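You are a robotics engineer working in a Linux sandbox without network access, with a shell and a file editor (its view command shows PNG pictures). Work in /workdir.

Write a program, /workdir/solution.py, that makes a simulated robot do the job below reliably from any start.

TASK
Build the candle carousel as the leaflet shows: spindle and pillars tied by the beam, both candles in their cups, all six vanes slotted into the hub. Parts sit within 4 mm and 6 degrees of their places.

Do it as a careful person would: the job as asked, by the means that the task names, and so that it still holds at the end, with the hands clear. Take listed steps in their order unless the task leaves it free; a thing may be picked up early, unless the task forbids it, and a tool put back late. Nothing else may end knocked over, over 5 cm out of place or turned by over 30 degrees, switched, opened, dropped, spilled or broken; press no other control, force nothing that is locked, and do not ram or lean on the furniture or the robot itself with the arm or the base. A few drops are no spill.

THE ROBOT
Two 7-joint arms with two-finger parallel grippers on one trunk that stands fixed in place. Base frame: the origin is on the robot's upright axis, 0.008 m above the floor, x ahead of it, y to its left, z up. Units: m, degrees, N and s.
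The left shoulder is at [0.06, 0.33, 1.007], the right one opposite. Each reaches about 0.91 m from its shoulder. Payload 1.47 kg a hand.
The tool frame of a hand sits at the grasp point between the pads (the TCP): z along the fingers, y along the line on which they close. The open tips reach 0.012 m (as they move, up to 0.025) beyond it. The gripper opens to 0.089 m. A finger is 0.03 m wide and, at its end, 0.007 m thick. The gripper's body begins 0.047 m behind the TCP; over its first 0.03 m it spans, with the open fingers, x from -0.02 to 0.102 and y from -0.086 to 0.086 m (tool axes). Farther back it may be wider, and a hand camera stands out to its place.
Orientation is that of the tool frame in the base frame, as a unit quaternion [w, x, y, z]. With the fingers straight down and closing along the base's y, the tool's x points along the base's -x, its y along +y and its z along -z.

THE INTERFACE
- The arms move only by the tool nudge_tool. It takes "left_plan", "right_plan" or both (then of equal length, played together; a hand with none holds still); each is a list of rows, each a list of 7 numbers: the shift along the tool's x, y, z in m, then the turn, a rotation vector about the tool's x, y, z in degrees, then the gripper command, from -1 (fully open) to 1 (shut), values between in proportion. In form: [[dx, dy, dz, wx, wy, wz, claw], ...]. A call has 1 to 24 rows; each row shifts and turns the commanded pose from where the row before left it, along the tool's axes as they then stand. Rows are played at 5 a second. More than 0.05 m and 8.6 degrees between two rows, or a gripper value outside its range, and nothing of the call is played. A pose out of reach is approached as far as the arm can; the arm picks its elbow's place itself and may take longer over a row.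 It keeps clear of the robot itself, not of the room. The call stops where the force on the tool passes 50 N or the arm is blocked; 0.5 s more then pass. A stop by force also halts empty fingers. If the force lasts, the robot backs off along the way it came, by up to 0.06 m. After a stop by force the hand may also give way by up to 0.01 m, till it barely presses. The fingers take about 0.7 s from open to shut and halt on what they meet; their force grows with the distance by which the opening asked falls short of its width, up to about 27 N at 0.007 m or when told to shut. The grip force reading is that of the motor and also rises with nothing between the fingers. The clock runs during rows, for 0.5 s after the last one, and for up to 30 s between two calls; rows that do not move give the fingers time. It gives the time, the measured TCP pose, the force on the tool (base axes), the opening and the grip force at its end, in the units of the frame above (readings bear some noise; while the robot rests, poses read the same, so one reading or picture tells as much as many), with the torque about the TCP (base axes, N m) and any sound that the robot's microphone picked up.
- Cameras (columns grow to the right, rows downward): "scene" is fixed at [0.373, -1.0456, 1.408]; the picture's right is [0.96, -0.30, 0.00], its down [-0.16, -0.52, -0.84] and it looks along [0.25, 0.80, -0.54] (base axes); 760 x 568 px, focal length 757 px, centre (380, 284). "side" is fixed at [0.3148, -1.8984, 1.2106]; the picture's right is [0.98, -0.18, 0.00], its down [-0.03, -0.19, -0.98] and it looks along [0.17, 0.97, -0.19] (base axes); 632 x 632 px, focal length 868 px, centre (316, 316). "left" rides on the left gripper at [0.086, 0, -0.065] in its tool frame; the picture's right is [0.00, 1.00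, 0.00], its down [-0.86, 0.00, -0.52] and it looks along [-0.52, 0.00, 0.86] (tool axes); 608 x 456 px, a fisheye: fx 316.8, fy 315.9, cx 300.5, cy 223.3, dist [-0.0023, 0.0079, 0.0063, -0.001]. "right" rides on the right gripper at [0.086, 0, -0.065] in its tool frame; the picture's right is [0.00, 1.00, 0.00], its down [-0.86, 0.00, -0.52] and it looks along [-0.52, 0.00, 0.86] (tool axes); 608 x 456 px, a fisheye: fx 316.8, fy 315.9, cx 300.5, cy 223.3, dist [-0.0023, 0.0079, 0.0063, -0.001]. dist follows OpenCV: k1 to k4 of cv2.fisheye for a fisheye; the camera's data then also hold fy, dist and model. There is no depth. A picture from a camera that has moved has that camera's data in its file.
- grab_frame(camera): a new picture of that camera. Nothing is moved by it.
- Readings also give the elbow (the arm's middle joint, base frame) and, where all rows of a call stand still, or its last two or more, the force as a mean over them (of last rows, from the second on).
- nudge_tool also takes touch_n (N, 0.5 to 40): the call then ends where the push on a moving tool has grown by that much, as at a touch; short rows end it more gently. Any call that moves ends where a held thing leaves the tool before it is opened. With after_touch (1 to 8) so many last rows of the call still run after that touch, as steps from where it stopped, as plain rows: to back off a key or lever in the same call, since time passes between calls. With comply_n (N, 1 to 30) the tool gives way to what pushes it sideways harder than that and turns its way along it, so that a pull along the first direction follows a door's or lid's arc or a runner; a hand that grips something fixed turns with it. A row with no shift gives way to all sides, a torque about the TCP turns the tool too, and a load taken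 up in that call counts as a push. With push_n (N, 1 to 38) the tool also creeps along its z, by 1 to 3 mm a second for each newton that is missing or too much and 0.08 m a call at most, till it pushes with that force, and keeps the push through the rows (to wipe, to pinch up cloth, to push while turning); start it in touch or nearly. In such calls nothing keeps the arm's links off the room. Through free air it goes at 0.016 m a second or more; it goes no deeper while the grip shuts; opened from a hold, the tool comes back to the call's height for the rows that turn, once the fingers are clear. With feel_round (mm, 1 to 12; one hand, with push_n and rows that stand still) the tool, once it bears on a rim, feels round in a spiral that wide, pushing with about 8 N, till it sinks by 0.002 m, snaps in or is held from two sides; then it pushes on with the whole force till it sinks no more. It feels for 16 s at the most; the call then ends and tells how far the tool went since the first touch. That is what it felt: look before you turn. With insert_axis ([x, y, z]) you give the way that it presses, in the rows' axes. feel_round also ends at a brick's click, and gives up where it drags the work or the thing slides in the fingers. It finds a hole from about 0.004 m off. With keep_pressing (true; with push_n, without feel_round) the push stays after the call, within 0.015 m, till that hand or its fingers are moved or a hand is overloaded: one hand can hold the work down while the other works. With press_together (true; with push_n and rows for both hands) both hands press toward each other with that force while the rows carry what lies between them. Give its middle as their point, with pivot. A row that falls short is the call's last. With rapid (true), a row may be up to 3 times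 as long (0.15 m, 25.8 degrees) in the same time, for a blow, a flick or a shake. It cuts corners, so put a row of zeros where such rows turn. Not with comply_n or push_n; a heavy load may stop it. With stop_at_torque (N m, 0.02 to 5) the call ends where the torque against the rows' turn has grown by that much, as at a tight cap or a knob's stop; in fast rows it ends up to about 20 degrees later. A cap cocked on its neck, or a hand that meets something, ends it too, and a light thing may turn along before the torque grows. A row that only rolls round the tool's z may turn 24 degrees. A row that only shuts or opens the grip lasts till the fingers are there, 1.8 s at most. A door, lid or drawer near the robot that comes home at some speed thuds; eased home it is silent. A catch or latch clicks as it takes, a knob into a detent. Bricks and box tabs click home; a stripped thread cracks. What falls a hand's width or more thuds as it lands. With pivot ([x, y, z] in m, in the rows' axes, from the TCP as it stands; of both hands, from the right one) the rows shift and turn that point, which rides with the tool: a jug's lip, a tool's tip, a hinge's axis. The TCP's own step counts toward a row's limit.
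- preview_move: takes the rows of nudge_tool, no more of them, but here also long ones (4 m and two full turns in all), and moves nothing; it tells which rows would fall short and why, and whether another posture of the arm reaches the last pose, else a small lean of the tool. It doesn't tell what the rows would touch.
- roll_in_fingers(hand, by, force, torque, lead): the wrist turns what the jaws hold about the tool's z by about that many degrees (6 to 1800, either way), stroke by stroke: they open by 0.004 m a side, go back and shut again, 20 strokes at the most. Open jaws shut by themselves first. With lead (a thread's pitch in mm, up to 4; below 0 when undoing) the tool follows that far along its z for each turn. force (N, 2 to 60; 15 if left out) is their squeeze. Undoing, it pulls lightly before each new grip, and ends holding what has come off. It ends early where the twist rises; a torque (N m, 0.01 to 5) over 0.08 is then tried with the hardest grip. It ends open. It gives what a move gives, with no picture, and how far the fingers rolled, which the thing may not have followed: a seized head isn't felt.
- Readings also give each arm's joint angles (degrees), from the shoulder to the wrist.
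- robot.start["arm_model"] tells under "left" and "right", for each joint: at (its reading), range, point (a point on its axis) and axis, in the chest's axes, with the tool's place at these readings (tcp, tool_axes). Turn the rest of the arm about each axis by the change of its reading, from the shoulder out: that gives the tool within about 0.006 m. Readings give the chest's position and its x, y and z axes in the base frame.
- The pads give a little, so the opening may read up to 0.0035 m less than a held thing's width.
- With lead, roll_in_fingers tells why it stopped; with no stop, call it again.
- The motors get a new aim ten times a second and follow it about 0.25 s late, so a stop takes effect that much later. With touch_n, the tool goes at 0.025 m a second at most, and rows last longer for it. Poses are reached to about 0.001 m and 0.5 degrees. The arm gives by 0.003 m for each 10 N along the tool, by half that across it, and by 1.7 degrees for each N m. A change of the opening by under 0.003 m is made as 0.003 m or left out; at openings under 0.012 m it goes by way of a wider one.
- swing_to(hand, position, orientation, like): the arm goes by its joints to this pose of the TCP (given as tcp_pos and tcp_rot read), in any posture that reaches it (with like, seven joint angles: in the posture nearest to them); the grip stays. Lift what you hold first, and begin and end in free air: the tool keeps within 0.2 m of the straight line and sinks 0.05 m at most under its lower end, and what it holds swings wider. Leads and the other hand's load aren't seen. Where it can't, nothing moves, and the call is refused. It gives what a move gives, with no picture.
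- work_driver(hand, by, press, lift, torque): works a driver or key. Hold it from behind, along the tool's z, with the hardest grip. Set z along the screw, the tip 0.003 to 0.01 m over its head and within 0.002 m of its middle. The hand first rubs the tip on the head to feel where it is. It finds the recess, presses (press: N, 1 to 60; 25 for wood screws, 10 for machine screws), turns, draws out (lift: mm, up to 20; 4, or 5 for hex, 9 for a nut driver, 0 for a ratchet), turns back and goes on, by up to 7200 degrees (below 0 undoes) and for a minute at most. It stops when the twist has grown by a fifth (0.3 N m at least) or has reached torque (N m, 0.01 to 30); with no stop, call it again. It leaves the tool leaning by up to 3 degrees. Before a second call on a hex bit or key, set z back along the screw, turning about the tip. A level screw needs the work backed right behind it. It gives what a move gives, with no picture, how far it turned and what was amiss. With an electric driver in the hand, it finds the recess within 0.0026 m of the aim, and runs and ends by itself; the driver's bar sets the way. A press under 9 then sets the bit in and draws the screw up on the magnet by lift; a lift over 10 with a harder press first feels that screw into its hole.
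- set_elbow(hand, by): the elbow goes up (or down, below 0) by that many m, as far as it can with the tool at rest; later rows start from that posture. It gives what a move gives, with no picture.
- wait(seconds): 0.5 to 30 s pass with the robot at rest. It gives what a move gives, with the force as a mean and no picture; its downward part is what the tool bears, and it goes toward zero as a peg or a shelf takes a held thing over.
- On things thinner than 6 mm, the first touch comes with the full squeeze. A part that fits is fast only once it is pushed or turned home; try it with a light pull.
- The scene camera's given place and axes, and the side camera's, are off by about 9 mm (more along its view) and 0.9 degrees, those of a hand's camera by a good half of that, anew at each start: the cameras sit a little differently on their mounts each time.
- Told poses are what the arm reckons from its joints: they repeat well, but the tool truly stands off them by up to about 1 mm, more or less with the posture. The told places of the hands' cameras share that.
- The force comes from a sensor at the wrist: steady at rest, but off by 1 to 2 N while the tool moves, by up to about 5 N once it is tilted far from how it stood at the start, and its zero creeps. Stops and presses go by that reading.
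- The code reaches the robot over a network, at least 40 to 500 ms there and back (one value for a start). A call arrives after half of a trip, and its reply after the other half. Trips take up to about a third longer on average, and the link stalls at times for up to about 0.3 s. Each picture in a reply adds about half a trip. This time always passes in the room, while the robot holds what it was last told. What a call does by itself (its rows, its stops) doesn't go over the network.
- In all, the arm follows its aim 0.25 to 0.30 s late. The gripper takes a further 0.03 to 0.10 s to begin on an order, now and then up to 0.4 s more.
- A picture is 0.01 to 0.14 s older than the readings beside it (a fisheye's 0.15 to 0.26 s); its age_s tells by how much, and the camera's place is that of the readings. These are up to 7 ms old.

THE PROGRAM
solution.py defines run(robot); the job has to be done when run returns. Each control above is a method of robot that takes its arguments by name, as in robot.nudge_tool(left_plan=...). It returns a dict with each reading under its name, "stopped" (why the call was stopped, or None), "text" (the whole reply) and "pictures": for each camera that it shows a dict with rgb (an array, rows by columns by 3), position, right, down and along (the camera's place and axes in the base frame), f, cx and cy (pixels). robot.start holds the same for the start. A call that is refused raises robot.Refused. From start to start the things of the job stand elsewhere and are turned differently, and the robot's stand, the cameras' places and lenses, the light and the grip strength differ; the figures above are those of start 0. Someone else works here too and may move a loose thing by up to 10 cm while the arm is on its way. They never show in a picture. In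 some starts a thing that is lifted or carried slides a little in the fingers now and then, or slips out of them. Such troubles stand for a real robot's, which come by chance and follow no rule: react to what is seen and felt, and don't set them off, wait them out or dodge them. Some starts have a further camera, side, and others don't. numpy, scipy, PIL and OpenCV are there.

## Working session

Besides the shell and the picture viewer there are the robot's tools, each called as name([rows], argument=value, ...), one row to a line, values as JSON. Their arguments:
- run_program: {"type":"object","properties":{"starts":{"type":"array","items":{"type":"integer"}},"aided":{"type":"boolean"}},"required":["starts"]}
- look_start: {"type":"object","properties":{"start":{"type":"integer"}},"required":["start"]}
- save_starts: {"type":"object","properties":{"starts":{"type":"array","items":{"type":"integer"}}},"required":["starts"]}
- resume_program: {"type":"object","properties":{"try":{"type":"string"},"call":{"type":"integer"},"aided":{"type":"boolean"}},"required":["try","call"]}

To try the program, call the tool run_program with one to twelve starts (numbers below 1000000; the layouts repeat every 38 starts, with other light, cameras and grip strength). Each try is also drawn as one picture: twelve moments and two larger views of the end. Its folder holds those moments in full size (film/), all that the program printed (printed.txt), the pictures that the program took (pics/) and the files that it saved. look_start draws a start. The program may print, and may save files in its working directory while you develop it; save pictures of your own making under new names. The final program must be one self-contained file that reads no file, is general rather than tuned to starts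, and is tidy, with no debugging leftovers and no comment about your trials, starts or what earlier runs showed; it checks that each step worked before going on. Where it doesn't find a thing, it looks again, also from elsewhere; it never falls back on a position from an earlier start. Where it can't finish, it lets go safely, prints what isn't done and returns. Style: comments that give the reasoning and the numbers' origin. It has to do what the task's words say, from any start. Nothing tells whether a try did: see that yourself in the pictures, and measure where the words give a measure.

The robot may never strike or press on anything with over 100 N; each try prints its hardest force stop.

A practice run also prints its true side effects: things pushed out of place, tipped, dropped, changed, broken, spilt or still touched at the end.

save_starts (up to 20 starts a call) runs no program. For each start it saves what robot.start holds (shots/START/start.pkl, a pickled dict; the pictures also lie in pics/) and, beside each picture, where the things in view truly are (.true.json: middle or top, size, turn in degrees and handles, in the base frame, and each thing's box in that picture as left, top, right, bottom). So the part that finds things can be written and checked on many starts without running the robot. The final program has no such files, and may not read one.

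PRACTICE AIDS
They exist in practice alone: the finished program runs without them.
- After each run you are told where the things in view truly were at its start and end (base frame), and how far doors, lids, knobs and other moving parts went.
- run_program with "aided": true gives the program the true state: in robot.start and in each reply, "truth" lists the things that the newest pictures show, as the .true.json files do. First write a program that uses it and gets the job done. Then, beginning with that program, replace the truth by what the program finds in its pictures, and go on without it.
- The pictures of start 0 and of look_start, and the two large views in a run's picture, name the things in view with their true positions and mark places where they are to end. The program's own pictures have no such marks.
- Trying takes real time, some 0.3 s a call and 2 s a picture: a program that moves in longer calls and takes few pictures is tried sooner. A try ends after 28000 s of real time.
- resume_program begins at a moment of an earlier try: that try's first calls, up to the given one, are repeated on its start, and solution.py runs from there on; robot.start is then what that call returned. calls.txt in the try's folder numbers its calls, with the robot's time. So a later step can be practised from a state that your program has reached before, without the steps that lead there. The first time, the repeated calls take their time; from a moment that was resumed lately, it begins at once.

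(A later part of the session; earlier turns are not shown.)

```bash
cd /workdir && ls runs | tail -20 && cat solution.py && sed -n 335,352p runs/038_start138/calls.txt | cut -c1-400; cat runs/038_start138/printed.txt
```

```text
037_start127
037_start128
037_start129
037_start130
037_start131
037_start132
037_start133
038_start134
038_start135
038_start136
038_start137
038_start138
038_start139
038_start140
038_start141
038_start142
038_start143
038_start144
038_start145
039_start138
def run(robot):
    show=lambda n,r: print(n,r['right_tcp_pos'],r['right_ft_force'],r['right_torque'])
    show('start',robot.start)
    for s in (0.5,0.5,1.0): show(s,robot.wait(seconds=s))
    robot.grab_frame(camera='right')
    import numpy as np
    from scipy.spatial.transform import Rotation
    w,*v=robot.start['right_tcp_rot']; down=-Rotation.from_quat([*v,w]).as_matrix()[2]
    show('down',robot.nudge_tool(right_plan=[[*(down*0.002),0,0,0,1]]*22,touch_n=2.5))
    show('open',robot.nudge_tool(right_plan=[[0,0,0,0,0,0,0.6]]))
    for s in (0.5,0.5): show(s,robot.wait(seconds=s))
    robot.grab_frame(camera='right')
335 611.8 s grab_frame
336 612.1 s grab_frame
337 625.8 s swing_to
338 627.5 s swing_to
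339 628.7 s nudge_tool
340 631.1 s swing_to
341 632.8 s swing_to
342 634.0 s wait
343 634.2 s grab_frame
344 637.9 s nudge_tool
345 639.1 s nudge_tool
346 641.7 s nudge_tool
347 643.6 s swing_to
348 645.5 s swing_to
349 648.0 s nudge_tool
350 650.2 s nudge_tool
351 651.6 s nudge_tool
352 655.5 s swing_to
vane 1 of 6: the arm fell short
vane 3 of 6: no loose vane was found
vane 3 of 6: no loose vane was found
vane 3 of 6: no loose vane was found
vane 3 of 6: no loose vane was found
vane 3 of 6: no loose vane was found
vane 3 of 6: no loose vane was found
vane 3 of 6: no loose vane was found
vane 3 of 6: no loose vane was found
Not done: vane 3 of 6, vane 4 of 6, vane 5 of 6, vane 6 of 6, turning two vanes over the beam.
```

```bash
cd /workdir && cat src/c_parts.py
```

```text
# ======================================================================================
# The parts: paints, measures (mm, taken from close pictures) and ways to hold them
# ======================================================================================

ANY, RED, WOOD, BROWN, BRASS, WHITE, BLACK, BLUE = range(8)


def ramp(values, zero, one):
    return np.clip((values - zero) / (one - zero), 0, 1)


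def hues(rgb):
    """Log ratios of red and of blue to green, which shade and exposure leave alone."""
    logs = np.log(cv2.GaussianBlur(rgb.astype(np.float32), (0, 0), 0.7) + 6)
    return logs[..., [0, 2]] - logs[..., [1]]


def colour_cast(rgb):
    """How far a camera's hues are off, going by the table top, the bluest thing in a picture of it."""
    hue = hues(rgb)[(rgb[..., 1] > 50) & (rgb.max(2) < 250)]
    blueness = hue[:, 1] - hue[:, 0]
    return np.median(hue[blueness > np.quantile(blueness, 0.9) - 0.2], 0) - [-0.18, 0.16]


def paint_maps(rgb, cast):
    """For each paint, how well each pixel matches it; the bounds lie between the paints' hues."""
    red, blue = (hues(rgb) - cast.astype(np.float32)).transpose(2, 0, 1)
    bright = rgb.max(2).astype(np.float32)
    warm, ruddy = ramp(red - blue, 0.15, 0.35), red + 0.7 * blue
    return np.array([
        np.full(red.shape, 0.7),
        ramp(red + 1.3 * blue, 0.2, 0.45),
        warm * ramp(ruddy, 0.135, 0.085) * ramp(ruddy, -0.17, -0.09),
        warm * ramp(ruddy, 0.07, 0.12) * ramp(ruddy, 0.45, 0.3),
        warm * ramp(ruddy, -0.03, -0.15),
        ramp(np.hypot(red - 0.03, blue + 0.05), 0.18, 0.1) * ramp(bright, 55, 85),
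        ramp(bright, 90, 60),
        ramp(blue - red, 0.05, 0.15)], np.float32)


SOCKET_SPAN, CUP_SPAN = 68, 71            # from the base's middle, along its x and its y
PLATE_TOP, BEARING_TOP = 18.7, 38
PEG, PILLAR_LENGTH, SPINDLE_LENGTH = 12, 166, 200
BEAM_HEIGHT = 13
HUB_FLAT, HUB_HEIGHT = 26, 22
VANE_HALF = 5.9                           # half the height and width of a vane's root
BLADE_TWIST = 35


def mirrored(half):
    """An outline from its half at negative y."""
    return half + [(x, -y) for x, y in half[::-1] if y]


def base_shape():
    shape = Shape('base')
    shape.lathe([(0, 3), (97, 3), (97, 9.6), (91.7, 9.6), (91.7, PLATE_TOP), (0, PLATE_TOP)],
                BROWN, rims=(1, 2, 4), flanks=False)
    for side in (-1, 1):
        shape.lathe([(11.8, PLATE_TOP), (11.8, 33.7), (5, 33.7), (5, PLATE_TOP)],
                    RED, (side * SOCKET_SPAN, 0), rims=(1, 2))
        shape.lathe([(16.4, PLATE_TOP), (16.4, 24.2), (10, 24.2), (10, 33.8), (7.7, 33.8)],
                    BRASS, (0, side * CUP_SPAN), rims=(1, 3))
    shape.lathe([(8.8, PLATE_TOP), (8.8, BEARING_TOP), (3, BEARING_TOP)], BRASS, rims=(1,))
    return shape.finish()


def spindle_shape():
    shape = Shape('spindle')
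    shape.lathe([(0, 0), (2.4, 0), (2.4, 23.3)], ANY, rims=(1,))
    shape.lathe([(0, 23.3), (43.8, 23.3), (43.8, 27.7), (0, 27.7)], WHITE, rims=(1, 2))
    shape.lathe([(6.5, 27.7), (6.5, 133.5), (0, 133.5)], WOOD, rims=(1,))
    shape.lathe([(2.5, 133.5), (2.5, 199.6), (0, 199.6)], ANY, rims=(1,))
    # The figures on the disc may stand any way round, so they count as one drum.
    shape.cylinder(38, 33, 46, ANY)
    shape.cylinder(32, 46, 72, ANY)
    return shape.finish()


def pillar_shape():
    shape = Shape('pillar')
    foot = [(0, 0.3), (4.45, 0.3), (4.45, 12.3), (9, 12.3), (9, 20), (6.4, 25), (8.3, 30), (7, 35)]
    shape.lathe(foot + [(r, PILLAR_LENGTH - z) for r, z in foot[::-1]], WOOD, rims=(1, 3, 12, 14))
    return shape.finish()


def candle_shape():
    shape = Shape('candle')
    shape.lathe([(0, 0), (6.9, 0), (6.9, 63.6), (1, 72), (0, 72)], RED, rims=(1, 2))
    return shape.finish()


def beam_shape():
    shape = Shape('beam')
    shape.slab((-83.9, 83.9), (-11.95, 11.95), (0.1, BEAM_HEIGHT - 0.1), RED)
    for x, radius in ((-SOCKET_SPAN, 4.7), (0, 2.9), (SOCKET_SPAN, 4.7)):
        shape.lathe([(11, BEAM_HEIGHT), (radius, BEAM_HEIGHT), (radius, 0), (11, 0)],
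                    RED, (x, 0), rims=(1, 2))
    return shape.finish()


SLOT = mirrored([(0, -2.9), (-3.7, -2.9), (-3.7, -5.3), (-10.3, -5.3)])


def hub_shape():
    shape = Shape('hub')
    half_side = HUB_FLAT * np.tan(np.pi / 6)
    side = np.array([(0, -half_side)] + SLOT) + [HUB_FLAT, 0]
    outline = np.vstack([side @ turn(Z, 60 * k)[:2, :2].T for k in range(6)])
    shape.prism(outline, 0, HUB_HEIGHT, RED, walls=False)
    shape.prism(outline[::len(side)], 0, HUB_HEIGHT, RED, lid=False)
    shape.lathe([(3, 10), (3, 0), (10, 0)], RED, rims=(1,))
    for k in range(3):
        shape.box((-HUB_FLAT, HUB_FLAT), (-half_side, half_side), (0, HUB_HEIGHT), RED, turn(Z, 60 * k))
    return shape.finish()


def vane_shape():
    """The origin lies in the slot's mouth, x runs to the blade's tip."""
    shape = Shape('vane')
    heights = (-VANE_HALF, VANE_HALF)
    shape.prism(mirrored([(-9.7, -4.78), (-4, -4.78), (-4, -2.53), (0.6, -2.53)]), *heights,
                WOOD, skip=(3,))
    shape.prism(mirrored([(0.6, -2.53), (0.6, -VANE_HALF), (24, -VANE_HALF)]), -5.65, 5.65,
                WOOD, skip=(5,))
    shape.box((-9.7, -4), (-4.78, 4.78), heights, WOOD)
    shape.box((-5, 2), (-2.53, 2.53), heights, WOOD)
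    shape.box((0.6, 24), heights, (-5.65, 5.65), WOOD)
    blade = turn(X, BLADE_TWIST)
    shape.prism(mirrored([(24, -7.8), (74.2, -19.7), (82, -11.9), (84.1, 0)]), -1.2, 1.2,
                WOOD, blade, skip=(6,))
    for start, end, half_width in ((23, 82, 7.6), (35, 82, 10.4), (48, 80, 13.5), (61, 77, 16.6)):
        shape.box((start, end), (-half_width, half_width), (-1.2, 1.2), WOOD, blade)
    return shape.finish()


def plank_shape(name, long, wide, high):
    shape = Shape(name)
    shape.slab((-long / 2, long / 2), (-wide / 2, wide / 2), (0, high), BROWN)
    return shape.finish()


def leaflet_shape():
    """A card that leans back on a foot and a prop; its printed side faces -y."""
    shape = Shape('leaflet')
    front = shift(0, -96 * MM, 2.5 * MM) @ turn(X, -30)
    shape.prism([(-210, 0), (210, 0), (210, 2), (-210, 2)], 0, 301, WHITE, front)
    # Its lower edge stands out against the table; the rest is as pale as the wall behind it.
    shape.box((-210, 210), (0, 3), (0, 30), WHITE, front)
    shape.box((-210, 210), (0, 3), (30, 301), ANY, front)
    shape.box((-210, 210), (-92, 97), (0, 2), ANY)
    shape.box((-210, 210), (-3, 0), (0, 255), ANY, shift(y=97 * MM) @ turn(X, 9))
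    return shape.finish()


def finger_root(gap):
    """A finger hangs on a 55 mm link, so it comes forward as it shuts (mm along the tool's z)."""
    return -90.9 + np.sqrt(55 ** 2 - (gap / 2 - 9) ** 2)


FINGER_LENGTH, FINGER_HALF = 59.5, 15


@functools.lru_cache(64)
def hand_shape(gap):
    """The gripper in the tool frame at an opening in mm, with its camera and the last link."""
    shape = Shape('hand')
    y, z = gap / 2, finger_root(gap)
    for side in (turn(Z, 0), turn(Z, 180)):
        finger = side @ shift(0, (y + 0.1) * MM, z * MM)
        pad = [(-14.6, 24), (14.6, 24), (14.6, 57.4), (12.6, 59.4), (-12.6, 59.4), (-14.6, 57.4)]
        shape.prism(pad, -6.8, 0, BLACK, finger @ turn(X, 90), walls=False, skip=(0, 2, 4))
        for x in (-1, 1):
            shape.edge((16 * x, 6.8, 47), (16 * x, 6.8, 57), x * X, Y, BLACK, finger)
            shape.edge((15.3 * x, 2, 59), (15.3 * x, 7, 59), x * X, Z, BLACK, finger)
            shape.edge((14 * x, 8, 43.45), (14 * x, 11, 43.45), x * X, Z, BLACK, finger)
        shape.box((-14.6, 14.6), (0, 6.8), (36, 58.8), BLACK, finger)
        shape.box((-14, 14), (0.5, 11.5), (15, 43.4), BLACK, finger)
        shape.box((-16, 16), (3, 22), (6, 24), BLACK, finger)
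        shape.box((-12, 12), (12, 34), (-8, 12), BLACK, finger)
        for start, end, half_width in (((0, 35, -91), (0, y + 26, z), 7),
                                       ((0, 20, -76), (0, y + 11, z + 15), 16)):
            link = side @ frame(np.array(start) * MM, np.subtract(end, start), X)
            shape.box((-half_width, half_width), (-7, 7), (0, 55), BLACK, link)
    shape.box((-21, 21), (-50, 50), (-110, -47), WHITE)
    shape.box((-32, 32), (-48, 48), (-150, -88), WHITE)
    shape.cylinder(40, -290, -135, WHITE)
    shape.box((-62, -30), (-16, 16), (-114, -72), BLACK)
    shape.finish()
    # The camera and its stalk are there to be kept clear of; they hide nothing from the camera.
    stalk = np.array([(93, 0, -75, 27), (68, 0, -102, 13), (50, 0, -118, 13)]) * MM
    shape.balls = np.vstack([shape.balls, stalk])
    return shape


BASE, SPINDLE, PILLAR, CANDLE = base_shape(), spindle_shape(), pillar_shape(), candle_shape()
BEAM, HUB, VANE = beam_shape(), hub_shape(), vane_shape()
RAIL, BLOCK = plank_shape('rail', 276, 40, 26), plank_shape('block', 280, 60, 23)
LEAFLET = leaflet_shape()
RODS = SPINDLE, PILLAR, CANDLE

DOWN = turn(X, 180)    # fingers down, camera toward +x


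def raised(mm):
    return shift(z=mm * MM)


# How each thing rests above the table top, and the turn after which it looks the same again.
RESTS = {
    BASE: [(raised(0), 180)], RAIL: [(raised(0), 180)], BLOCK: [(raised(0), 180)],
    LEAFLET: [(turn(Z, -160), 140)],
    SPINDLE: [(raised(0), 1), (raised(1.2) @ turn(Y, 29.5), 360), (raised(49) @ turn(Y, 103.5), 360)],
    PILLAR: [(raised(10), 1), (raised(9) @ turn(Y, 90), 180)],
    # By its paint alone a lying candle is the same both ways round, so each way is fitted.
    CANDLE: [(raised(5), 1), (raised(0), 1)] + [(raised(7) @ turn(Y, way), 180) for way in (90, -90)],
    BEAM: [(raised(0), 180), (raised(12) @ turn(X, 90), 180)],
    HUB: [(raised(0), 60), (raised(HUB_HEIGHT) @ turn(X, 180), 60), (raised(HUB_FLAT) @ turn(Y, 90), 360)],
    VANE: [(raised(20.1) @ turn(Y, 3), 360), (raised(11) @ turn(Y, 6.5) @ turn(X, -33.5), 360)],
}
# The rests in which a part is put down to be taken anew.
LAYOVERS = {shape: rests[1:] for shape, rests in RESTS.items()} | {HUB: RESTS[HUB]}
# No grasp reaches the beam both on its side and flat. Let go at a lean of over 28 degrees, it tips flat.
LAYOVERS[BEAM] = [RESTS[BEAM][0], (raised(9) @ turn(X, 48), 360)]


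def tumbles(shape):
    """Rests after a fall: at any slope, on the table or on a plank or the base, some 22 mm up."""
    slopes, rolls = {PILLAR: (range(0, 91, 10), [0]), CANDLE: (range(0, 151, 15), [0]),
                     SPINDLE: (range(0, 121, 12), [0]), HUB: (range(0, 181, 20), [0]),
                     BEAM: (range(0, 61, 10), range(0, 180, 45)),
                     VANE: (range(-48, 49, 16), range(0, 180, 30))}[shape]
    poses = [turn(Y, slope) @ turn(X, roll) for slope in slopes for roll in rolls]
    return [(shift(z=floor - (apply(pose, shape.balls[:, :3])[:, 2] - 0.8 * shape.balls[:, 3]).min()) @ pose, 360)
            for pose in poses for floor in (2 * MM, 22 * MM)]


ROUND = [turn(Z, angle) for angle in range(0, 360, 15)]
# The poses, in a part's own frame, in which it is the same as before.
SYMMETRIES = {
    SPINDLE: ROUND, CANDLE: ROUND, BASE: ROUND,
    PILLAR: ROUND + [raised(PILLAR_LENGTH) @ turn(X, 180) @ spin for spin in ROUND],
    BEAM: [side @ spin for side in (raised(0), raised(BEAM_HEIGHT) @ turn(X, 180)) for spin in ROUND[::12]],
    HUB: ROUND[::4], VANE: [turn(X, 0), turn(X, 180)],
}

# The leaflet's steps in their order: where each part sits on the base, or a vane on the hub.
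NEEDLE_TIP, HUB_HOLE = 220.2, 16
SEATS = {
    SPINDLE: [raised(NEEDLE_TIP - SPINDLE_LENGTH)],
    PILLAR: [shift(x=side * SOCKET_SPAN * MM) @ raised(21) for side in (-1, 1)],
    CANDLE: [shift(y=side * CUP_SPAN * MM) @ raised(20.3) for side in (-1, 1)],
    BEAM: [raised(174.6)],
    HUB: [raised(NEEDLE_TIP - HUB_HOLE)],
    VANE: [turn(Z, 60 * k) @ shift(x=25.85 * MM) @ raised(16.1) for k in range(6)],
}
# The turns about its upright axis with which a part may go into its seat.
SPINS = {SPINDLE: ROUND, PILLAR: ROUND, CANDLE: ROUND, BEAM: ROUND[::12], HUB: ROUND, VANE: ROUND[:1]}


class Grasp:
    """The tool's pose on a part, the fingers closing along the part's y on width (mm).

    The tool points down, leaning toward +x by pitch. The fingers' lowest corner, or for a
    pitch of 0 the middle of their ends, lies at (x, z). They open by slack a side to get there.
    """

    def __init__(self, width, pitch, x, z, slack, cost=0.0, turned=np.eye(4), firm=True):
        tip = finger_root(width) + FINGER_LENGTH
        self.pose = (turned @ shift(x * MM, 0, z * MM) @ turn(Y, -pitch) @ DOWN
                     @ shift(np.sign(pitch) * FINGER_HALF * MM, 0, -tip * MM))
        self.width, self.gap, self.cost, self.firm = width, width + 2 * slack, cost, firm
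        self.pitch = pitch  # DEV


def crossing(width, height, pitch, beyond, cost, slack=8, firm=True):
    """A grasp on a rod along z, which the tool's axis crosses at height, beyond (mm) from the tips."""
    sine, cosine = np.sin(np.radians(pitch)), np.cos(np.radians(pitch))
    return Grasp(width, pitch, beyond * sine - np.sign(pitch) * FINGER_HALF * cosine,
                 height - beyond * cosine - FINGER_HALF * abs(sine), slack, cost, firm=firm)


def rod_grasps(width, height, pitches, ends):
    """Deep grasps, and shallow ones whose tips end 5.5 mm past the axis, for a rod that lies.
    The loose grasps, at the (width, height) of ends, fetch one that has rolled against something."""
    shallow = [(pitch, (5.5 - FINGER_HALF * np.cos(np.radians(pitch))) / abs(np.sin(np.radians(pitch))))
               for pitch in (-60, -45, 45, 60, 75, 90)]
    return ([crossing(width, height, pitch, 12, 0.4 * (pitch < 0)) for pitch in pitches]
            + [crossing(width, height, pitch, beyond, 2.0 - abs(pitch) / 90) for pitch, beyond in shallow]
            + [crossing(*end, pitch, 5.5, 4.0, slack=3, firm=False)
               for end in [(width, height), *ends] for pitch in (-90, 90)])


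def slab_grasps(width, lowest, turned):
    """Grasps on a flat part, with the pads' patch about its middle."""
    return [Grasp(width, pitch, np.sign(pitch) * (abs(pitch) - 45) / 3.5, lowest, 7,
                  (abs(pitch) / 70) ** 2 + 0.3 * (pitch < 0), turn(Z, turned))
            for pitch in (-35, -20, 0, 20, 35, 50, 62)]


def beam_grasps():
    """The loose grasps take a fallen beam by an end, or on its side by the top of its broad faces."""
    on_side = inverse(shift(0, BEAM_HEIGHT / 2 * MM, 12 * MM) @ turn(X, 90))
    return (slab_grasps(24, 2, 0) + [Grasp(24, 0, x, 2, 3, 4.0, firm=False) for x in (-60, 60)]
            + [Grasp(BEAM_HEIGHT, pitch, x, 12.5, 5, 1 + abs(x) / 20, on_side, firm=False)
               for pitch, x in ((-30, -8), (0, 0), (30, 8), (0, -60), (0, 60))])


def hub_grasps():
    """The loose grasps are for a fallen hub. Across two corners it is turned over, a quarter
    turn at a time; by its faces it is fetched, standing on edge, from where it has rolled."""
    on_edge = inverse(shift(0, -HUB_HEIGHT / 2 * MM) @ turn(Z, 90) @ RESTS[HUB][2][0])
    return (slab_grasps(2 * HUB_FLAT, 3, 30) + [Grasp(HUB_HEIGHT, 0, 0, 30, 5, 4.0, on_edge, firm=False)]
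            + [Grasp(60, pitch, (pitch - 50) / 3, 3, 6, 1.0, side, firm=False)
               for pitch in (30, 45, 60) for side, _ in RESTS[HUB][:2]])


def vane_grasps():
    """A finger is wider than a vane's root, so only its corner dips in between hub and blade,
    with the camera over the tenon. The loose grasps pinch a lying vane by its root's edges."""
    grasps = []
    for z, pitches, cost in ((-3.5, (35, 42, 50, 58), 0.0), (-1.0, (24, 32, 40, 50, 58), 0.8)):
        for pitch in pitches:
            slope = np.tan(np.radians(pitch))
            nearest, farthest = (6.6 - z) / slope, 21.8 - (5.5 - z) * slope
            grasps.append(Grasp(2 * VANE_HALF, pitch, -(nearest + farthest) / 2, z, 3,
                                cost + ((pitch - 40) / 30) ** 2, turn(Z, 180)))
    for roll, pitch, end in itertools.product((18, 34, 50), (-25, 0, 25, 45), (0, 180)):
        grasps.append(Grasp(15.5, pitch, (11 if pitch else 8) * np.cos(np.radians(end)), -5.5, 7,
                            1.0 + abs(roll - 34) / 30, turn(X, roll) @ turn(Z, end), firm=False))
    return grasps


GRASPS = {
    SPINDLE: rod_grasps(13, 112, (-45, -30, 30, 45, 60, 75), [(13, 92), (5, 5)]),
    PILLAR: (rod_grasps(14, 100, (-40, 35, 50, 65, 80), [(18, 18)])
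             + [crossing(18, 148, pitch, 12, 1.5) for pitch in (0, 20)]),
    CANDLE: rod_grasps(14, 52, (-30, -15, 0, 15, 30, 45, 60), [(14, 5), (14, 30)]),
    BEAM: beam_grasps(), HUB: hub_grasps(), VANE: vane_grasps(),
}
HANDLES = GRASPS[VANE][:4]
```

```bash
cd /workdir && cat runs/039_start138/printed.txt; cat src/g_cell.py src/h_scene.py
```

```text
start [0.7964, -0.1485, 0.8316] [-0.3, -1.3, -3.3] [0.36, -0.13, 0.12]
0.5 [0.7964, -0.1485, 0.8312] [-0.4, -1.1, -3.4] [0.34, -0.15, 0.11]
0.5 [0.7964, -0.1485, 0.8313] [-0.5, -1.1, -3.3] [0.34, -0.15, 0.1]
1.0 [0.7964, -0.1485, 0.8313] [-0.5, -1.3, -3.3] [0.36, -0.16, 0.13]
down [0.7967, -0.1484, 0.7987] [-0.5, -1.3, -0.4] [0.11, -0.12, 0.12]
open [0.7966, -0.1484, 0.7987] [-0.4, -1.3, -0.9] [0.13, -0.11, 0.12]
0.5 [0.7966, -0.1484, 0.7987] [-0.5, -1.4, -0.7] [0.14, -0.11, 0.13]
0.5 [0.7966, -0.1484, 0.7987] [-0.6, -1.3, -0.8] [0.12, -0.13, 0.12]


# ======================================================================================
# The work cell: keeping clear of things, getting about, and choosing where to look from
# ======================================================================================

BERTH = 45 * MM    # what a swing keeps clear by where it can, since its path is known only roughly
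STRAY = 20 * MM    # the joints lag unevenly, which takes a swing up to 15 mm off its path
FAR = 70 * MM      # clearances beyond this are all alike
JOINT_SWEEP = np.array([10, 10, 8, 8, 4, 5, 2.5])    # mm that the hand sweeps for a degree of each joint
HALT = 200         # mm of sweep that take as long as a stop and a start


def apply_each(poses, points):
    """Points of the tool frame in the base frame, for each of the tool's poses."""
    return points @ poses[:, :3, :3].transpose(0, 2, 1) + poses[:, None, :3, 3]


def crowding(room, berth):
    """For rows of clearances, a cost for coming nearer than berth; infinite where one is a touch."""
    return np.where(room.min(1) < -1 * MM, np.inf, (ramp(room, berth, 0) ** 2).sum(1))


class Cell:
    def __init__(self, robot):
        self.robot = robot
        self.arms = [Arm(robot, 'left'), Arm(robot, 'right')]
        self.things = []
        self.table = None

    def other(self, arm):
        return self.arms[arm is self.arms[0]]

    def standing(self):
        return [thing for thing in self.things if not thing.holder]

    # ---- keeping clear ----

    def clearances(self, arm, poses, angles, gap, load=None, skip=(), rivals=()):
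        """For each pose, the hand's distance from the table, from each thing and from each of
        the other arm's postures in rivals. load is a thing with its pose in the tool frame."""
        balls = hand_shape(round(gap)).balls.copy()
        # The fingertips' shape is known best; what lies farther back gets a wider berth.
        balls[:, 3] += 5 * MM * ramp(balls[:, 2], -10 * MM, -70 * MM)
        if load:
            held = load.shape.balls
            balls = np.vstack([balls, np.c_[apply(load.pose, held[:, :3]), held[:, 3]]])
        links = arm.link_balls(angles)
        centres = np.concatenate([apply_each(poses, balls[:, :3]), links[:, 4:, :3]], 1)
        radii = np.r_[balls[:, 3], links[0, 4:, 3]]
        low, high = (centres - radii[:, None]).min(1), (centres + radii[:, None]).max(1)

        def from_shape(shape, pose):
            middle, reach = apply(pose, shape.middle), np.abs(pose[:3, :3]) @ shape.extent + FAR
            close = ((low < middle + reach) & (high > middle - reach)).all(1)
            local = apply(inverse(pose), centres[close].reshape(-1, 3))
            sizes = np.tile(radii, close.sum())
            room = length(np.maximum(np.abs(local - shape.middle) - shape.extent, 0)) - sizes
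            near = room < FAR
            result = np.full(len(poses), FAR)
            if near.any():
                room[near] = shape.distance(local[near]) - sizes[near]
                result[close] = room.reshape(-1, len(radii)).min(1)
            return result

        # The arms' own feet and their pedestal end 0.14 m ahead of the shoulders.
        result = [low[:, 2] - self.table.height,
                  (centres[..., 0] - radii)[:, :len(balls)].min(1) - arm.shoulder[0] - 0.08]
        result += [from_shape(thing.shape, thing.place) for thing in self.standing() if thing not in skip]
        other = self.other(arm)
        for posture in rivals:
            hand, tool = hand_shape(round(other.gap)), other.forward(posture[None])[0][0]
            big = np.vstack([other.link_balls(posture[None])[0],
                             np.c_[apply(tool, hand.balls[-3:, :3]), hand.balls[-3:, 3]]])
            room = (cdist(centres.reshape(-1, 3), big[:, :3]) - big[:, 3]).min(1)
            room = (room.reshape(centres.shape[:2]) - radii).min(1)
            if other.load:
                room = np.minimum(room, from_shape(other.load.shape, tool @ other.load.pose))
            result.append(np.minimum(room, from_shape(hand, tool)) - 25 * MM)
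        return np.minimum(np.column_stack(result), FAR)

    # ---- getting about ----

    def waypoints(self, arm, goal, angles, count=40):
        """Postures that may lie on a way to goal: drawn back and up from either end, and between."""
        random = np.random.default_rng(0)
        poses = np.repeat([arm.pose, goal], count, 0)
        steps = np.array([0.15, 0.25, 0.15]) * random.random((2 * count, 3)) * (random.random((2 * count, 3)) < 0.7)
        poses[:, :3, 3] += (-steps[:, :1] * poses[:, :3, 2] + steps[:, 1:2] * Z
                            + steps[:, 2:] * unit(arm.side * Y + random.normal(size=(2 * count, 3))))
        near = arm.solve(poses, np.repeat([arm.angles, angles], count, 0), 8)[0]
        corners = np.array([near[:count], near[count:], np.tile(arm.parked, (count, 1))])
        blends = np.einsum('nk,knj->nj', random.dirichlet([0.8, 0.8, 0.4], count), corners)
        return np.vstack([near, blends, corners[2, :1]])

    def route(self, arm, goal, angles, tries=400):
        """Postures from the arm's own to angles, on a way that is short and roomy; or None.

        The way over the waypoints that looks best is tried, which gives its legs their true
        costs, till no other way looks much better.
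        """
        def room(path):
            return self.clearances(arm, arm.forward(path)[0], path, arm.gap, arm.load,
                                   rivals=[self.other(arm).angles])

        def toll(rooms):
            return crowding(np.maximum(rooms, 0), BERTH)

        @functools.lru_cache(None)
        def leg_cost(i, j):
            along = room(np.linspace(nodes[i], nodes[j], 3 + int(sweeps[i, j] / 25)))
            return HALT + sweeps[i, j] * (1 + 20 * toll(along).mean()) if (along >= least).all() else np.inf

        nodes = np.vstack([arm.angles, angles, self.waypoints(arm, goal, angles)])
        sweeps = cdist(nodes * JOINT_SWEEP, nodes * JOINT_SWEEP, 'cityblock')
        rooms = room(nodes)
        # No way comes nearer to a thing than 8 mm, unless one of its ends does.
        least = np.minimum(np.minimum(rooms[0], np.maximum(rooms[1], 2 * MM)) - 2 * MM, 8 * MM)
        stays = np.where((rooms >= least).all(1), 500 * toll(rooms), np.inf)
        legs = HALT + sweeps + np.add.outer(stays, stays)
        best, cheapest = None, np.inf
        for tried in range(tries):
            costs, following = dijkstra(legs, indices=1, return_predecessors=True)
            if costs[0] >= 0.8 * cheapest or (best and tried > 80):
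                break
            way = [0]
            while way[-1] != 1:
                way.append(following[way[-1]])
            for i, j in zip(way, way[1:]):
                # Where a leg proves poor, others from its waypoints are likely to be so too.
                if leg_cost(i, j) > 2 * legs[i, j]:
                    legs[list({i, j} - {0, 1})] *= 1.3
                legs[i, j] = legs[j, i] = leg_cost(i, j)
            cost = sum(map(leg_cost, way, way[1:]))
            if cost < cheapest:
                best, cheapest = list(nodes[way]), cost
        return best

    def travel(self, arm, goal, near=None):
        """Take the tool to goal through free air, in a posture near the given one."""
        route = self.route(arm, goal, arm.postures(goal[None], near)[0][0])
        if route is None:
            raise Mishap(f'the {arm.name} hand found no free way')
        arm.error = Placed(np.eye(4))    # each posture has an error of its own
        for start, end in zip(route, route[1:]):
            self.go_leg(arm, start, end, goal if end is route[-1] else None)

    def go_leg(self, arm, start, end, goal):
        """Swing from one posture to the next. Where room is short, go by rows, which keep to the
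        path; or by tiny swings if the wrist is nearly straight. 16 mm of sweep fit into a row."""
        path = np.linspace(start, end, 2 + int(np.abs(end - start) @ JOINT_SWEEP / 16))
        poses = arm.forward(path)[0]
        if goal is not None:
            poses[-1] = goal
        room = self.clearances(arm, poses, path, arm.gap, arm.load).min(1)
        for tight, stretch in itertools.groupby(range(1, len(path)), lambda i: room[i - 1:i + 1].min() < STRAY):
            steps = list(stretch)
            log('leg', arm.name, tight, len(steps), (room[steps].min() * 1e3).round(), np.abs(path[steps, 5]).min().round())  # DEV
            if tight and np.abs(path[steps, 5]).min() > 10:
                arm.follow(poses[steps])
            else:
                for i in steps if tight else steps[-1:]:
                    arm.swing(path[i], poses[i])

    def park(self, arm):
        if apart(arm.pose, arm.perch)[0] > 5 * MM:
            self.travel(arm, arm.perch, arm.parked)

    # ---- looking ----

    def look(self, *arms):
        """A view from each of arms. Pictures are a little old, so the arms come to rest first."""
        reply = self.robot.wait(seconds=0.5)
        for arm in self.arms:
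            arm.read(reply)
            arm.check_grip()
        pictures = {arm: self.robot.grab_frame(camera=arm.name)['pictures'][arm.name] for arm in arms}
        for arm, picture in pictures.items():
            # A picture's data tell the hand's turn to one more decimal than the readings.
            arm.pose = told_camera(picture) @ inverse(arm.told_mount)
            if arm.cast is None:
                arm.cast = colour_cast(picture['rgb'])
        return [View(picture, arm, self.arms) for arm, picture in pictures.items()]

    def vantage(self, arm, points, dislike, covers=(), rivals=(), distances=(0.16, 0.2, 0.25, 0.32)):
        """The best pose to see points from and its posture, or two Nones. dislike rates the
        directions from the points to the camera; covers are (shape, pose) that may hide them."""
        middle = points.mean(0)
        directions = np.array([np.cos(rise) * heading(azimuth) + np.sin(rise) * Z
                               for rise in np.radians([5, 17, 30, 45, 60, 75])
                               for azimuth in range(0, 360, 15 if rise < 1 else 30)])
        eyes = np.vstack([middle + distance * directions for distance in distances]
                         + [(arm.pose @ arm.mount.pose)[:3, 3]])
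        costs = dislike(unit(eyes - middle)) + 10 * length(eyes - middle)
        costs[length(eyes - arm.shoulder) > 0.85] = np.inf
        for i in np.flatnonzero(np.isfinite(costs)):
            costs[i] += 8 * hidden(eyes[i], points, covers, 2 * MM).mean()
        holds = np.array([turn(Z, roll) @ turn(X, -tilt) @ inverse(arm.mount.pose)
                          for roll in range(0, 360, 45) for tilt in (0, 18)])
        poses = np.vstack([frame(eye, middle - eye, np.cross(middle - eye, Z)) @ holds
                           for eye in eyes[:-1]] + [arm.pose[None]])
        # Staying put saves a move, which is worth a slightly poorer view.
        costs = np.r_[np.repeat(costs[:-1], len(holds)), costs[-1] - 0.7]
        local = apply_each(np.linalg.inv(poses), points).reshape(-1, 3)
        lens = self.robot.start['pictures'][arm.name]
        lost = ~in_picture(lens, project(lens, apply(inverse(arm.mount.pose), local)), 20)
        lost |= hand_shape(round(arm.gap)).hides(arm.mount.pose[:3, 3], local, 2 * MM)
        costs += 8 * lost.reshape(len(poses), -1).mean(1)
        best = None, None, np.inf
        order = np.argsort(costs)
        for batch in np.array_split(order, len(order) // 250):
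            if costs[batch[0]] + 0.3 >= best[2]:
                break
            angles, strain = arm.postures(poses[batch])
            total = costs[batch] + strain + np.abs(angles - arm.angles).max(1) / 300
            hopeful = total < best[2]
            if hopeful.any():
                room = self.clearances(arm, poses[batch][hopeful], angles[hopeful], arm.gap, rivals=rivals)
                total[hopeful] += 5 * crowding(room, BERTH)
                for i in np.argsort(total)[:4]:
                    if total[i] < best[2] and self.route(arm, poses[batch][i], angles[i], 20):
                        best = poses[batch][i], angles[i], total[i]
        log('vantage', round(best[2], 2))  # DEV
        return best[:2]


# ======================================================================================
# The scene: what lies where, and what is built
# ======================================================================================

MOUNT_DOUBT = doubt((4, 4, 7), 0.5)    # a good half of the fixed cameras' 9 mm and 0.9 degrees
STANCE_DOUBT = doubt(0.7, 0.2)         # the tool stands off its told pose by up to about 1 mm
# How a seated part can shift and lean, with about 0.5 mm of play all round in each joint.
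PLAY = {
    SPINDLE: doubt(0.3, (1, 1, 0.01)), PILLAR: doubt(0.3, (0.4, 0.4, 0.01)), CANDLE: doubt(0.4, (1, 1, 0.01)),
    BEAM: doubt(0.7, 0.5), HUB: doubt((1, 1, 0.4), (2.5, 2.5, 4), raised(HUB_HOLE)), VANE: doubt(0.3, 2.5),
}
TIED_PLAY = doubt(0.3, (0.15, 0.15, 0.01))    # the spindle's, with its needle through the beam
SEAT_DOUBT = doubt((1, 1, 2), 0.5)            # a part may have stopped short of the bottom
SWAY_DOUBT = doubt((5, 5, 0), (0, 0, 3))      # the frame's top can go 12 mm aside
REACH = (0.22, -0.85), (1.05, 0.85)           # the corners of what the arms can reach
SURE = 0.5     # the share of a thing's outline that has to show for it to count as seen
CLEAR = 0.7    # the share that shows of nearly every thing that is just where it is taken to be

# Rounds of places to look from: x, y toward the arm's side, and the tool's yaw and pitch.
# Each round is a zigzag, so that no two things stay in line with all of its views.
LOOKOUTS = [((0.64, 0.45, -20, 32), (0.62, 0.05, -50, 30), (0.42, 0.2, 0, 48)),
            ((0.4, 0.5, -30, 25), (0.66, 0.25, 10, 40), (0.36, 0.02, -20, 35)),
            ((0.52, 0.62, -50, 40), (0.7, 0.14, -25, 28), (0.3, 0.3, -10, 30))]


def lifted(pose, height):
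    return shift(z=height) @ pose


def steepness(sights):
    """A cost for directions to look from: a little above level gives the plain table as a background."""
    return 6 * (sights[:, 2] - 0.4) ** 2


def swayed(shape, seat, sway):
    """A seat when the frame leans so that the needle's tip is off by sway.

    The frame stands upright by its own weight, but if the loaded hub is pushed about 5 mm
    aside, it sags to the end of its play and stays there.
    """
    foot = shift(*seat[:2, 3]) @ raised(NEEDLE_TIP - SPINDLE_LENGTH)
    leaning = foot @ twist(np.r_[0, 0, 0, np.cross(Z, sway) / (SPINDLE_LENGTH * MM)]) @ inverse(foot) @ seat
    if shape is BEAM:
        leaning[:3, :3] = seat[:3, :3]
    return seat if shape in (CANDLE, VANE) else leaning


def lean_of(part):
    """How far aside the needle's tip is, going by the spindle, the beam or the hub."""
    middle = apply(part.pose, part.shape.middle)
    return middle * [1, 1, 0] * SPINDLE_LENGTH / (middle[2] / MM + SPINDLE_LENGTH - NEEDLE_TIP)


def sway_of(part):
    """The same for the whole frame; a small lean is only the part's own play."""
    return lean_of(part) * (length(lean_of(part)) > 3.5 * MM)


class Scene(Cell):
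    def __init__(self, robot):
        super().__init__(robot)
        self.base = self.leaflet = None
        self.sway = np.zeros(3)
        self.lookouts = itertools.cycle(LOOKOUTS)
        # Till the table is found, all below the shoulders counts as taken.
        self.table = Table(self.arms[0].shoulder[2] - 0.03)

    def seated(self, shape):
        return [thing for thing in self.things if thing.shape is shape and thing.bearer]

    def loose(self, shape):
        return [thing for thing in self.things if thing.shape is shape and not thing.bearer]

    def missing(self, shape):
        return len(SEATS[shape]) - len(self.seated(shape) + self.loose(shape))

    def bearer_for(self, shape):
        return next(iter(self.seated(HUB)), None) if shape is VANE else self.base

    def free_seats(self, shape):
        return [seat for seat in SEATS[shape]
                if all(apart(seat, part.pose)[0] > 20 * MM for part in self.seated(shape))]

    def nominal(self, part):
        """The seat that a borne part is nearest to, turned as the part is where it is free to turn.
        The spindle leans with the beam, and without one it keeps any lean that it has."""
        sway = lean_of([*self.seated(BEAM), part][0]) if part.shape is SPINDLE else self.sway
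        seat = swayed(part.shape, min(SEATS[part.shape], key=lambda pose: apart(pose, part.pose)[0]), sway)
        spin = bearing((inverse(seat) @ part.pose)[:, 0])
        count = len(SPINS[part.shape])
        return seat @ turn(Z, spin if count == len(ROUND) else spin - wrap(spin, 360 / count))

    def at_home(self, part):
        """Whether a borne part is down in its seat, with a margin on the 4 mm that are allowed.
        A pillar can stick at a lean of 5 degrees, and then the beam won't go on."""
        distance, angle = apart(self.nominal(part), part.pose)
        return ((part.pose - self.nominal(part))[2, 3] < 2.7 * MM and distance < 6 * MM
                and angle < (2.5 if part.shape is PILLAR else 7))

    def bears_more(self, shape):
        """Whether a part is in place that rests on those of a shape."""
        return bool(self.seated({SPINDLE: BEAM, PILLAR: BEAM, BEAM: HUB, HUB: VANE}.get(shape)))

    def with_borne(self, thing):
        return [each for each in self.things if thing in each.chain()]

    # ---- the whole table ----

    def survey(self):
        """Find everything anew, from more and more places while a part is missing."""
        views, believed = [], {shape: len(self.seated(shape)) for shape in SEATS}
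        for _ in LOOKOUTS:
            views += self.look_round(next(self.lookouts))
            self.read_survey(views, believed)
            if not any(self.missing(shape) for shape in SEATS):
                break
        if not self.base:
            raise Mishap('the base was not found')
        for shape in (SPINDLE, PILLAR):
            # These stand so tall that a hand could run into one that it doesn't know of.
            if self.missing(shape):
                raise Mishap(f'a {shape.name} was not found')
        for shape in SEATS:
            parts = self.seated(shape)
            for part in parts:
                doubtful = len(parts) > believed[shape] or agreement(views, part, self.things)[0] < CLEAR
                if doubtful and not self.bears_more(shape):
                    self.inspect(part)

    def look_round(self, lookouts):
        views = []
        for arm in self.arms:
            if not arm.load:
                arm.set_gap(Arm.OPEN)
            for x, y, yaw, pitch in lookouts:
                pose = (shift(x, y * arm.side, arm.shoulder[2] + 0.09)
                        @ turn(Z, yaw * arm.side) @ turn(Y, -pitch) @ DOWN)
                if self.route(arm, pose, arm.postures(pose[None])[0][0], 80):
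                    self.travel(arm, pose)
                    views += self.look(arm)
            self.park(arm)
        return views

    def read_survey(self, views, believed):
        first = self.base is None
        if first:
            self.find_mounts(views)
        chart = Chart(views, *REACH)
        if first:
            shoulder = self.arms[0].shoulder
            height = chart.table_height(shoulder[2] - 0.4, shoulder[2] - 0.15)
            self.table = Table(height, chart.table_outline(height))
        if not self.find_base(chart, first):
            return
        planks = {shape: self.loose(shape) for shape in (BLOCK, RAIL)}
        self.things = [self.base] + [arm.load for arm in self.arms if arm.load]
        self.find_built(views, believed)
        self.find_leaflet(chart)
        for shape, former in planks.items():
            self.things += find(chart, shape, RESTS[shape], self.table, self.things) or former
        for shape in (SPINDLE, PILLAR, BEAM, HUB, CANDLE, VANE):
            if self.missing(shape):
                self.things += find(chart, shape, RESTS[shape], self.table, self.things, self.missing(shape))
        for shape in SEATS:
            if self.missing(shape) and len(views) > 6:
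                # It may have fallen and lie anyhow, also on the base or a plank.
                explained = [thing for thing in self.things if BROWN not in thing.shape.solid_paints]
                self.things += find(Chart(views, *REACH, explained), shape, tumbles(shape), self.table,
                                    self.things, self.missing(shape), fallen=True)
        log('SURVEY', len(views), [(t.shape.name[:2] + '+' * bool(t.bearer), *(apply(t.place, t.shape.middle) * 1e3).round().astype(int).tolist()) for t in self.things])  # DEV

    def find_mounts(self, views):
        """Each camera sits a little off its told place; its own fingers show by how much."""
        for arm in self.arms:
            own = [view for view in views if view.arm is arm]
            for reach, share in ((45, 1.0), (15, 0.1)):
                Fit(own, {arm.mount: share * doubt((4, 4, 7), 0.05)}).hunt(arm.mount, [arm.hand], reach)
            Fit(own, {arm.mount: MOUNT_DOUBT}).settle([arm.hand])

    def find_base(self, chart, first):
        """The first time, the base also gives the table's height and settles the cameras' mounts."""
        base, views, fits = self.base or Thing(BASE, None), chart.views, []
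        poses = [pose for _, pose in chart.candidates(BASE, RESTS[BASE], self.table)[:2]]
        for base.pose in poses + [base.pose] * (not first):
            spread = level_doubt(base, (3, 3, 5 if first else 0.2), (0.01, 0.01, 2))
            fits.append((refine(views, base, self.with_borne(base), spread)[0], base.pose))
        share, base.pose = max(fits, key=lambda fit: fit[0], default=(0, None))
        if share < SURE / 2:
            return False
        doubts = {base: spread} | {view.errors[view.arm]: STANCE_DOUBT / 9 for view in views}
        doubts |= {arm.mount: MOUNT_DOUBT for arm in self.arms if first}
        Fit(views, doubts, self.with_borne(base)).settle([base, *views[0].hands * first], (6, 3, 2))
        self.base, self.table.height = base, base.pose[2, 3]
        log('base', base.pose[:3, 3] * 1e3, '%.2f %d' % agreement(views, base, self.with_borne(base)), *[mmdeg(inverse(a.told_mount) @ a.mount.pose) for a in self.arms])  # DEV
        return True

    def find_leaflet(self, chart):
        """Its long edges fit anywhere along themselves, and its ends fit the lines between its
        panels too, so it is fitted from several places along its length."""
        if not self.leaflet or gone(chart.views, self.leaflet, self.things):
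            spread = doubt((15, 15, 0.5), (0.05, 0.05, 3))
            tries = [Thing(LEAFLET, pose @ shift(x=slide * MM)) for _, pose in
                     chart.candidates(LEAFLET, RESTS[LEAFLET], self.table)[:1] for slide in range(-140, 141, 35)]
            self.leaflet = max(tries, key=lambda thing: refine(chart.views, thing, self.things, spread, 35)[0],
                               default=self.leaflet)
        self.things += filter(None, [self.leaflet])

    def find_built(self, views, believed):
        """The parts in their seats, from the top down, so that what hides a part is known
        before that part is judged. The spindle shows best whether the frame leans."""
        spindle = Thing(SPINDLE, SEATS[SPINDLE][0], bearer=self.base)
        share, _ = refine(views, spindle, self.things, doubt((0.5, 0.5, 1), 2), 16)
        self.sway = sway_of(spindle) * (share > SURE)
        for shape in (HUB, VANE, BEAM):
            self.find_seated(views, shape, believed[shape])
        self.sway *= len(self.seated(BEAM))
        for shape in (PILLAR, SPINDLE, CANDLE):
            self.find_seated(views, shape, believed[shape])

    def find_seated(self, views, shape, believed):
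        """Try a part in each seat. As many as were believed to be there count unless they are
        gone. Others must show clearly while views are few: from above, the beam may pass for the hub."""
        enough = SURE if len(views) > 6 else CLEAR
        bearer, fits = self.bearer_for(shape), []
        for seat in SEATS[shape] if bearer else ():
            parts = [Thing(shape, swayed(shape, seat, self.sway) @ turn(Z, spin), bearer=bearer)
                     for spin in (range(0, 60, 10) if shape is HUB else [0])]
            spread = PLAY[shape] + SEAT_DOUBT / 9 + SWAY_DOUBT / 9 * (shape in (HUB, BEAM))
            fits.append(max(((refine(views, part, self.things, spread)[0], part) for part in parts),
                            key=lambda fit: fit[0]))
        for rank, (share, part) in enumerate(sorted(fits, key=lambda fit: -fit[0])):
            log('seat?', shape.name, round(share, 2), mmdeg(inverse(self.nominal(part)) @ part.pose), self.sway * 1e3)  # DEV
            if self.missing(shape) and (share > enough or (rank < believed and not gone(views, part, self.things))):
                self.things.append(part)

    def inspect(self, part):
        """Look from close by whether a part is right down in its seat, which a survey can't tell.
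        One that isn't counts as loose."""
        arm = min(self.arms, key=lambda arm: (bool(arm.load), length(part.place[:3, 3] - arm.shoulder)))
        covers = [(thing.shape, thing.place) for thing in self.standing() if thing is not part]
        points = apply(part.place, part.shape.balls[::4, :3])
        pose, angles = self.vantage(arm, points, steepness, covers, [self.other(arm).angles])
        if pose is not None:
            self.travel(arm, pose, angles)
            self.confirm(self.look(arm), part, doubt((2, 2, 4), 3))
            log('INSPECT', part.shape.name, bool(part.bearer))  # DEV
            self.park(arm)

    # ---- the carousel ----

    def measure(self, views, part=None, spread=None):
        """Fit the carousel to close views, and with it a part that is in doubt by spread.

        The cameras' own places are fitted too, so what comes out well is how things stand to
        each other, which is what a joint needs.
        """
        things = self.with_borne(self.base) + [part] * bool(part and not part.bearer)
        doubts = {view.errors[view.arm]: STANCE_DOUBT for view in views}
        doubts |= {thing: PLAY[thing.shape] for thing in things if thing.bearer}
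        doubts[self.base] = doubt((0.5, 0.5, 0.05), (0.01, 0.01, 0.3))
        if self.seated(BEAM) and not self.seated(HUB):
            doubts |= {spindle: TIED_PLAY for spindle in self.seated(SPINDLE)}
        if part:
            doubts[part] = spread
        fit = Fit(views, doubts, self.things)
        # The topmost part on the spindle's axis is the one that may have moved the most.
        top = (self.seated(HUB) + self.seated(BEAM) + self.seated(SPINDLE))[:1]
        steady = [thing for thing in things if not set(thing.chain()) & {*top, part}]
        hands = [arm.hand for arm in self.arms if arm.load]
        for view in views:
            fit.hunt(view.errors[view.arm], steady, 8, [view])
        if self.seated(BEAM):
            self.follow_sway(views, *top)
        fit.priors |= {thing: self.nominal(thing) for thing in things if thing.bearer}
        fit.settle(steady + hands, (3,))
        for thing in top + [part] * bool(part and part not in top):
            fit.hunt(thing, self.with_borne(thing), 24)
        fit.settle(things + hands, (3, 2, 2))
        for t in {*top, part} - {None}:  # DEV
            log('  measured', t.shape.name, ['%.2f %d' % agreement([v], t, self.things) for v in views], mmdeg(inverse(fit.priors[t]) @ t.pose), self.sway * 1e3 if self.sway.any() else '')  # DEV
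        log('  errors', *[mmdeg(v.errors[v.arm].pose).round(1) for v in views])  # DEV
        log('  shares', *[t.shape.name[:2] + ' %.2f/%d' % agreement(views, t, self.things) for t in things])  # DEV
        snap(views, hands + things + [part] * bool(part), self.things)  # DEV
        for thing in things:
            if thing is not part and gone(views, thing, self.things):
                raise Mishap(f'the {thing.shape.name} is not where it was')

    def confirm(self, views, part, spread):
        """A part stays on its bearer only if close views show it right down in its seat."""
        try:
            self.measure(views, part, PLAY[part.shape] + spread)
        finally:
            log('PLACED', part.shape.name, part.pose[:3, 3] * 1e3, mmdeg(inverse(self.nominal(part)) @ part.pose))  # DEV
            if agreement(views, part, self.things)[0] < SURE or not self.at_home(part):
                part.pose, part.bearer = part.place, None

    def follow_sway(self, views, top):
        """If the hub or the beam is not about where it was, seek it farther off, and let the
        rest of the frame lean with it."""
        for spread, reach in ((PLAY[top.shape], 24), (PLAY[top.shape] + SWAY_DOUBT, 50), (PLAY[top.shape], 16)):
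            Fit(views, {top: spread}, self.things).hunt(top, self.with_borne(top), reach)
            if agreement(views, top, self.things)[0] > SURE:
                break
        self.sway = sway_of(top)
        for part in self.seated(SPINDLE) + self.seated(PILLAR) + self.seated(BEAM):
            if part is not top:
                part.pose = self.nominal(part)
```

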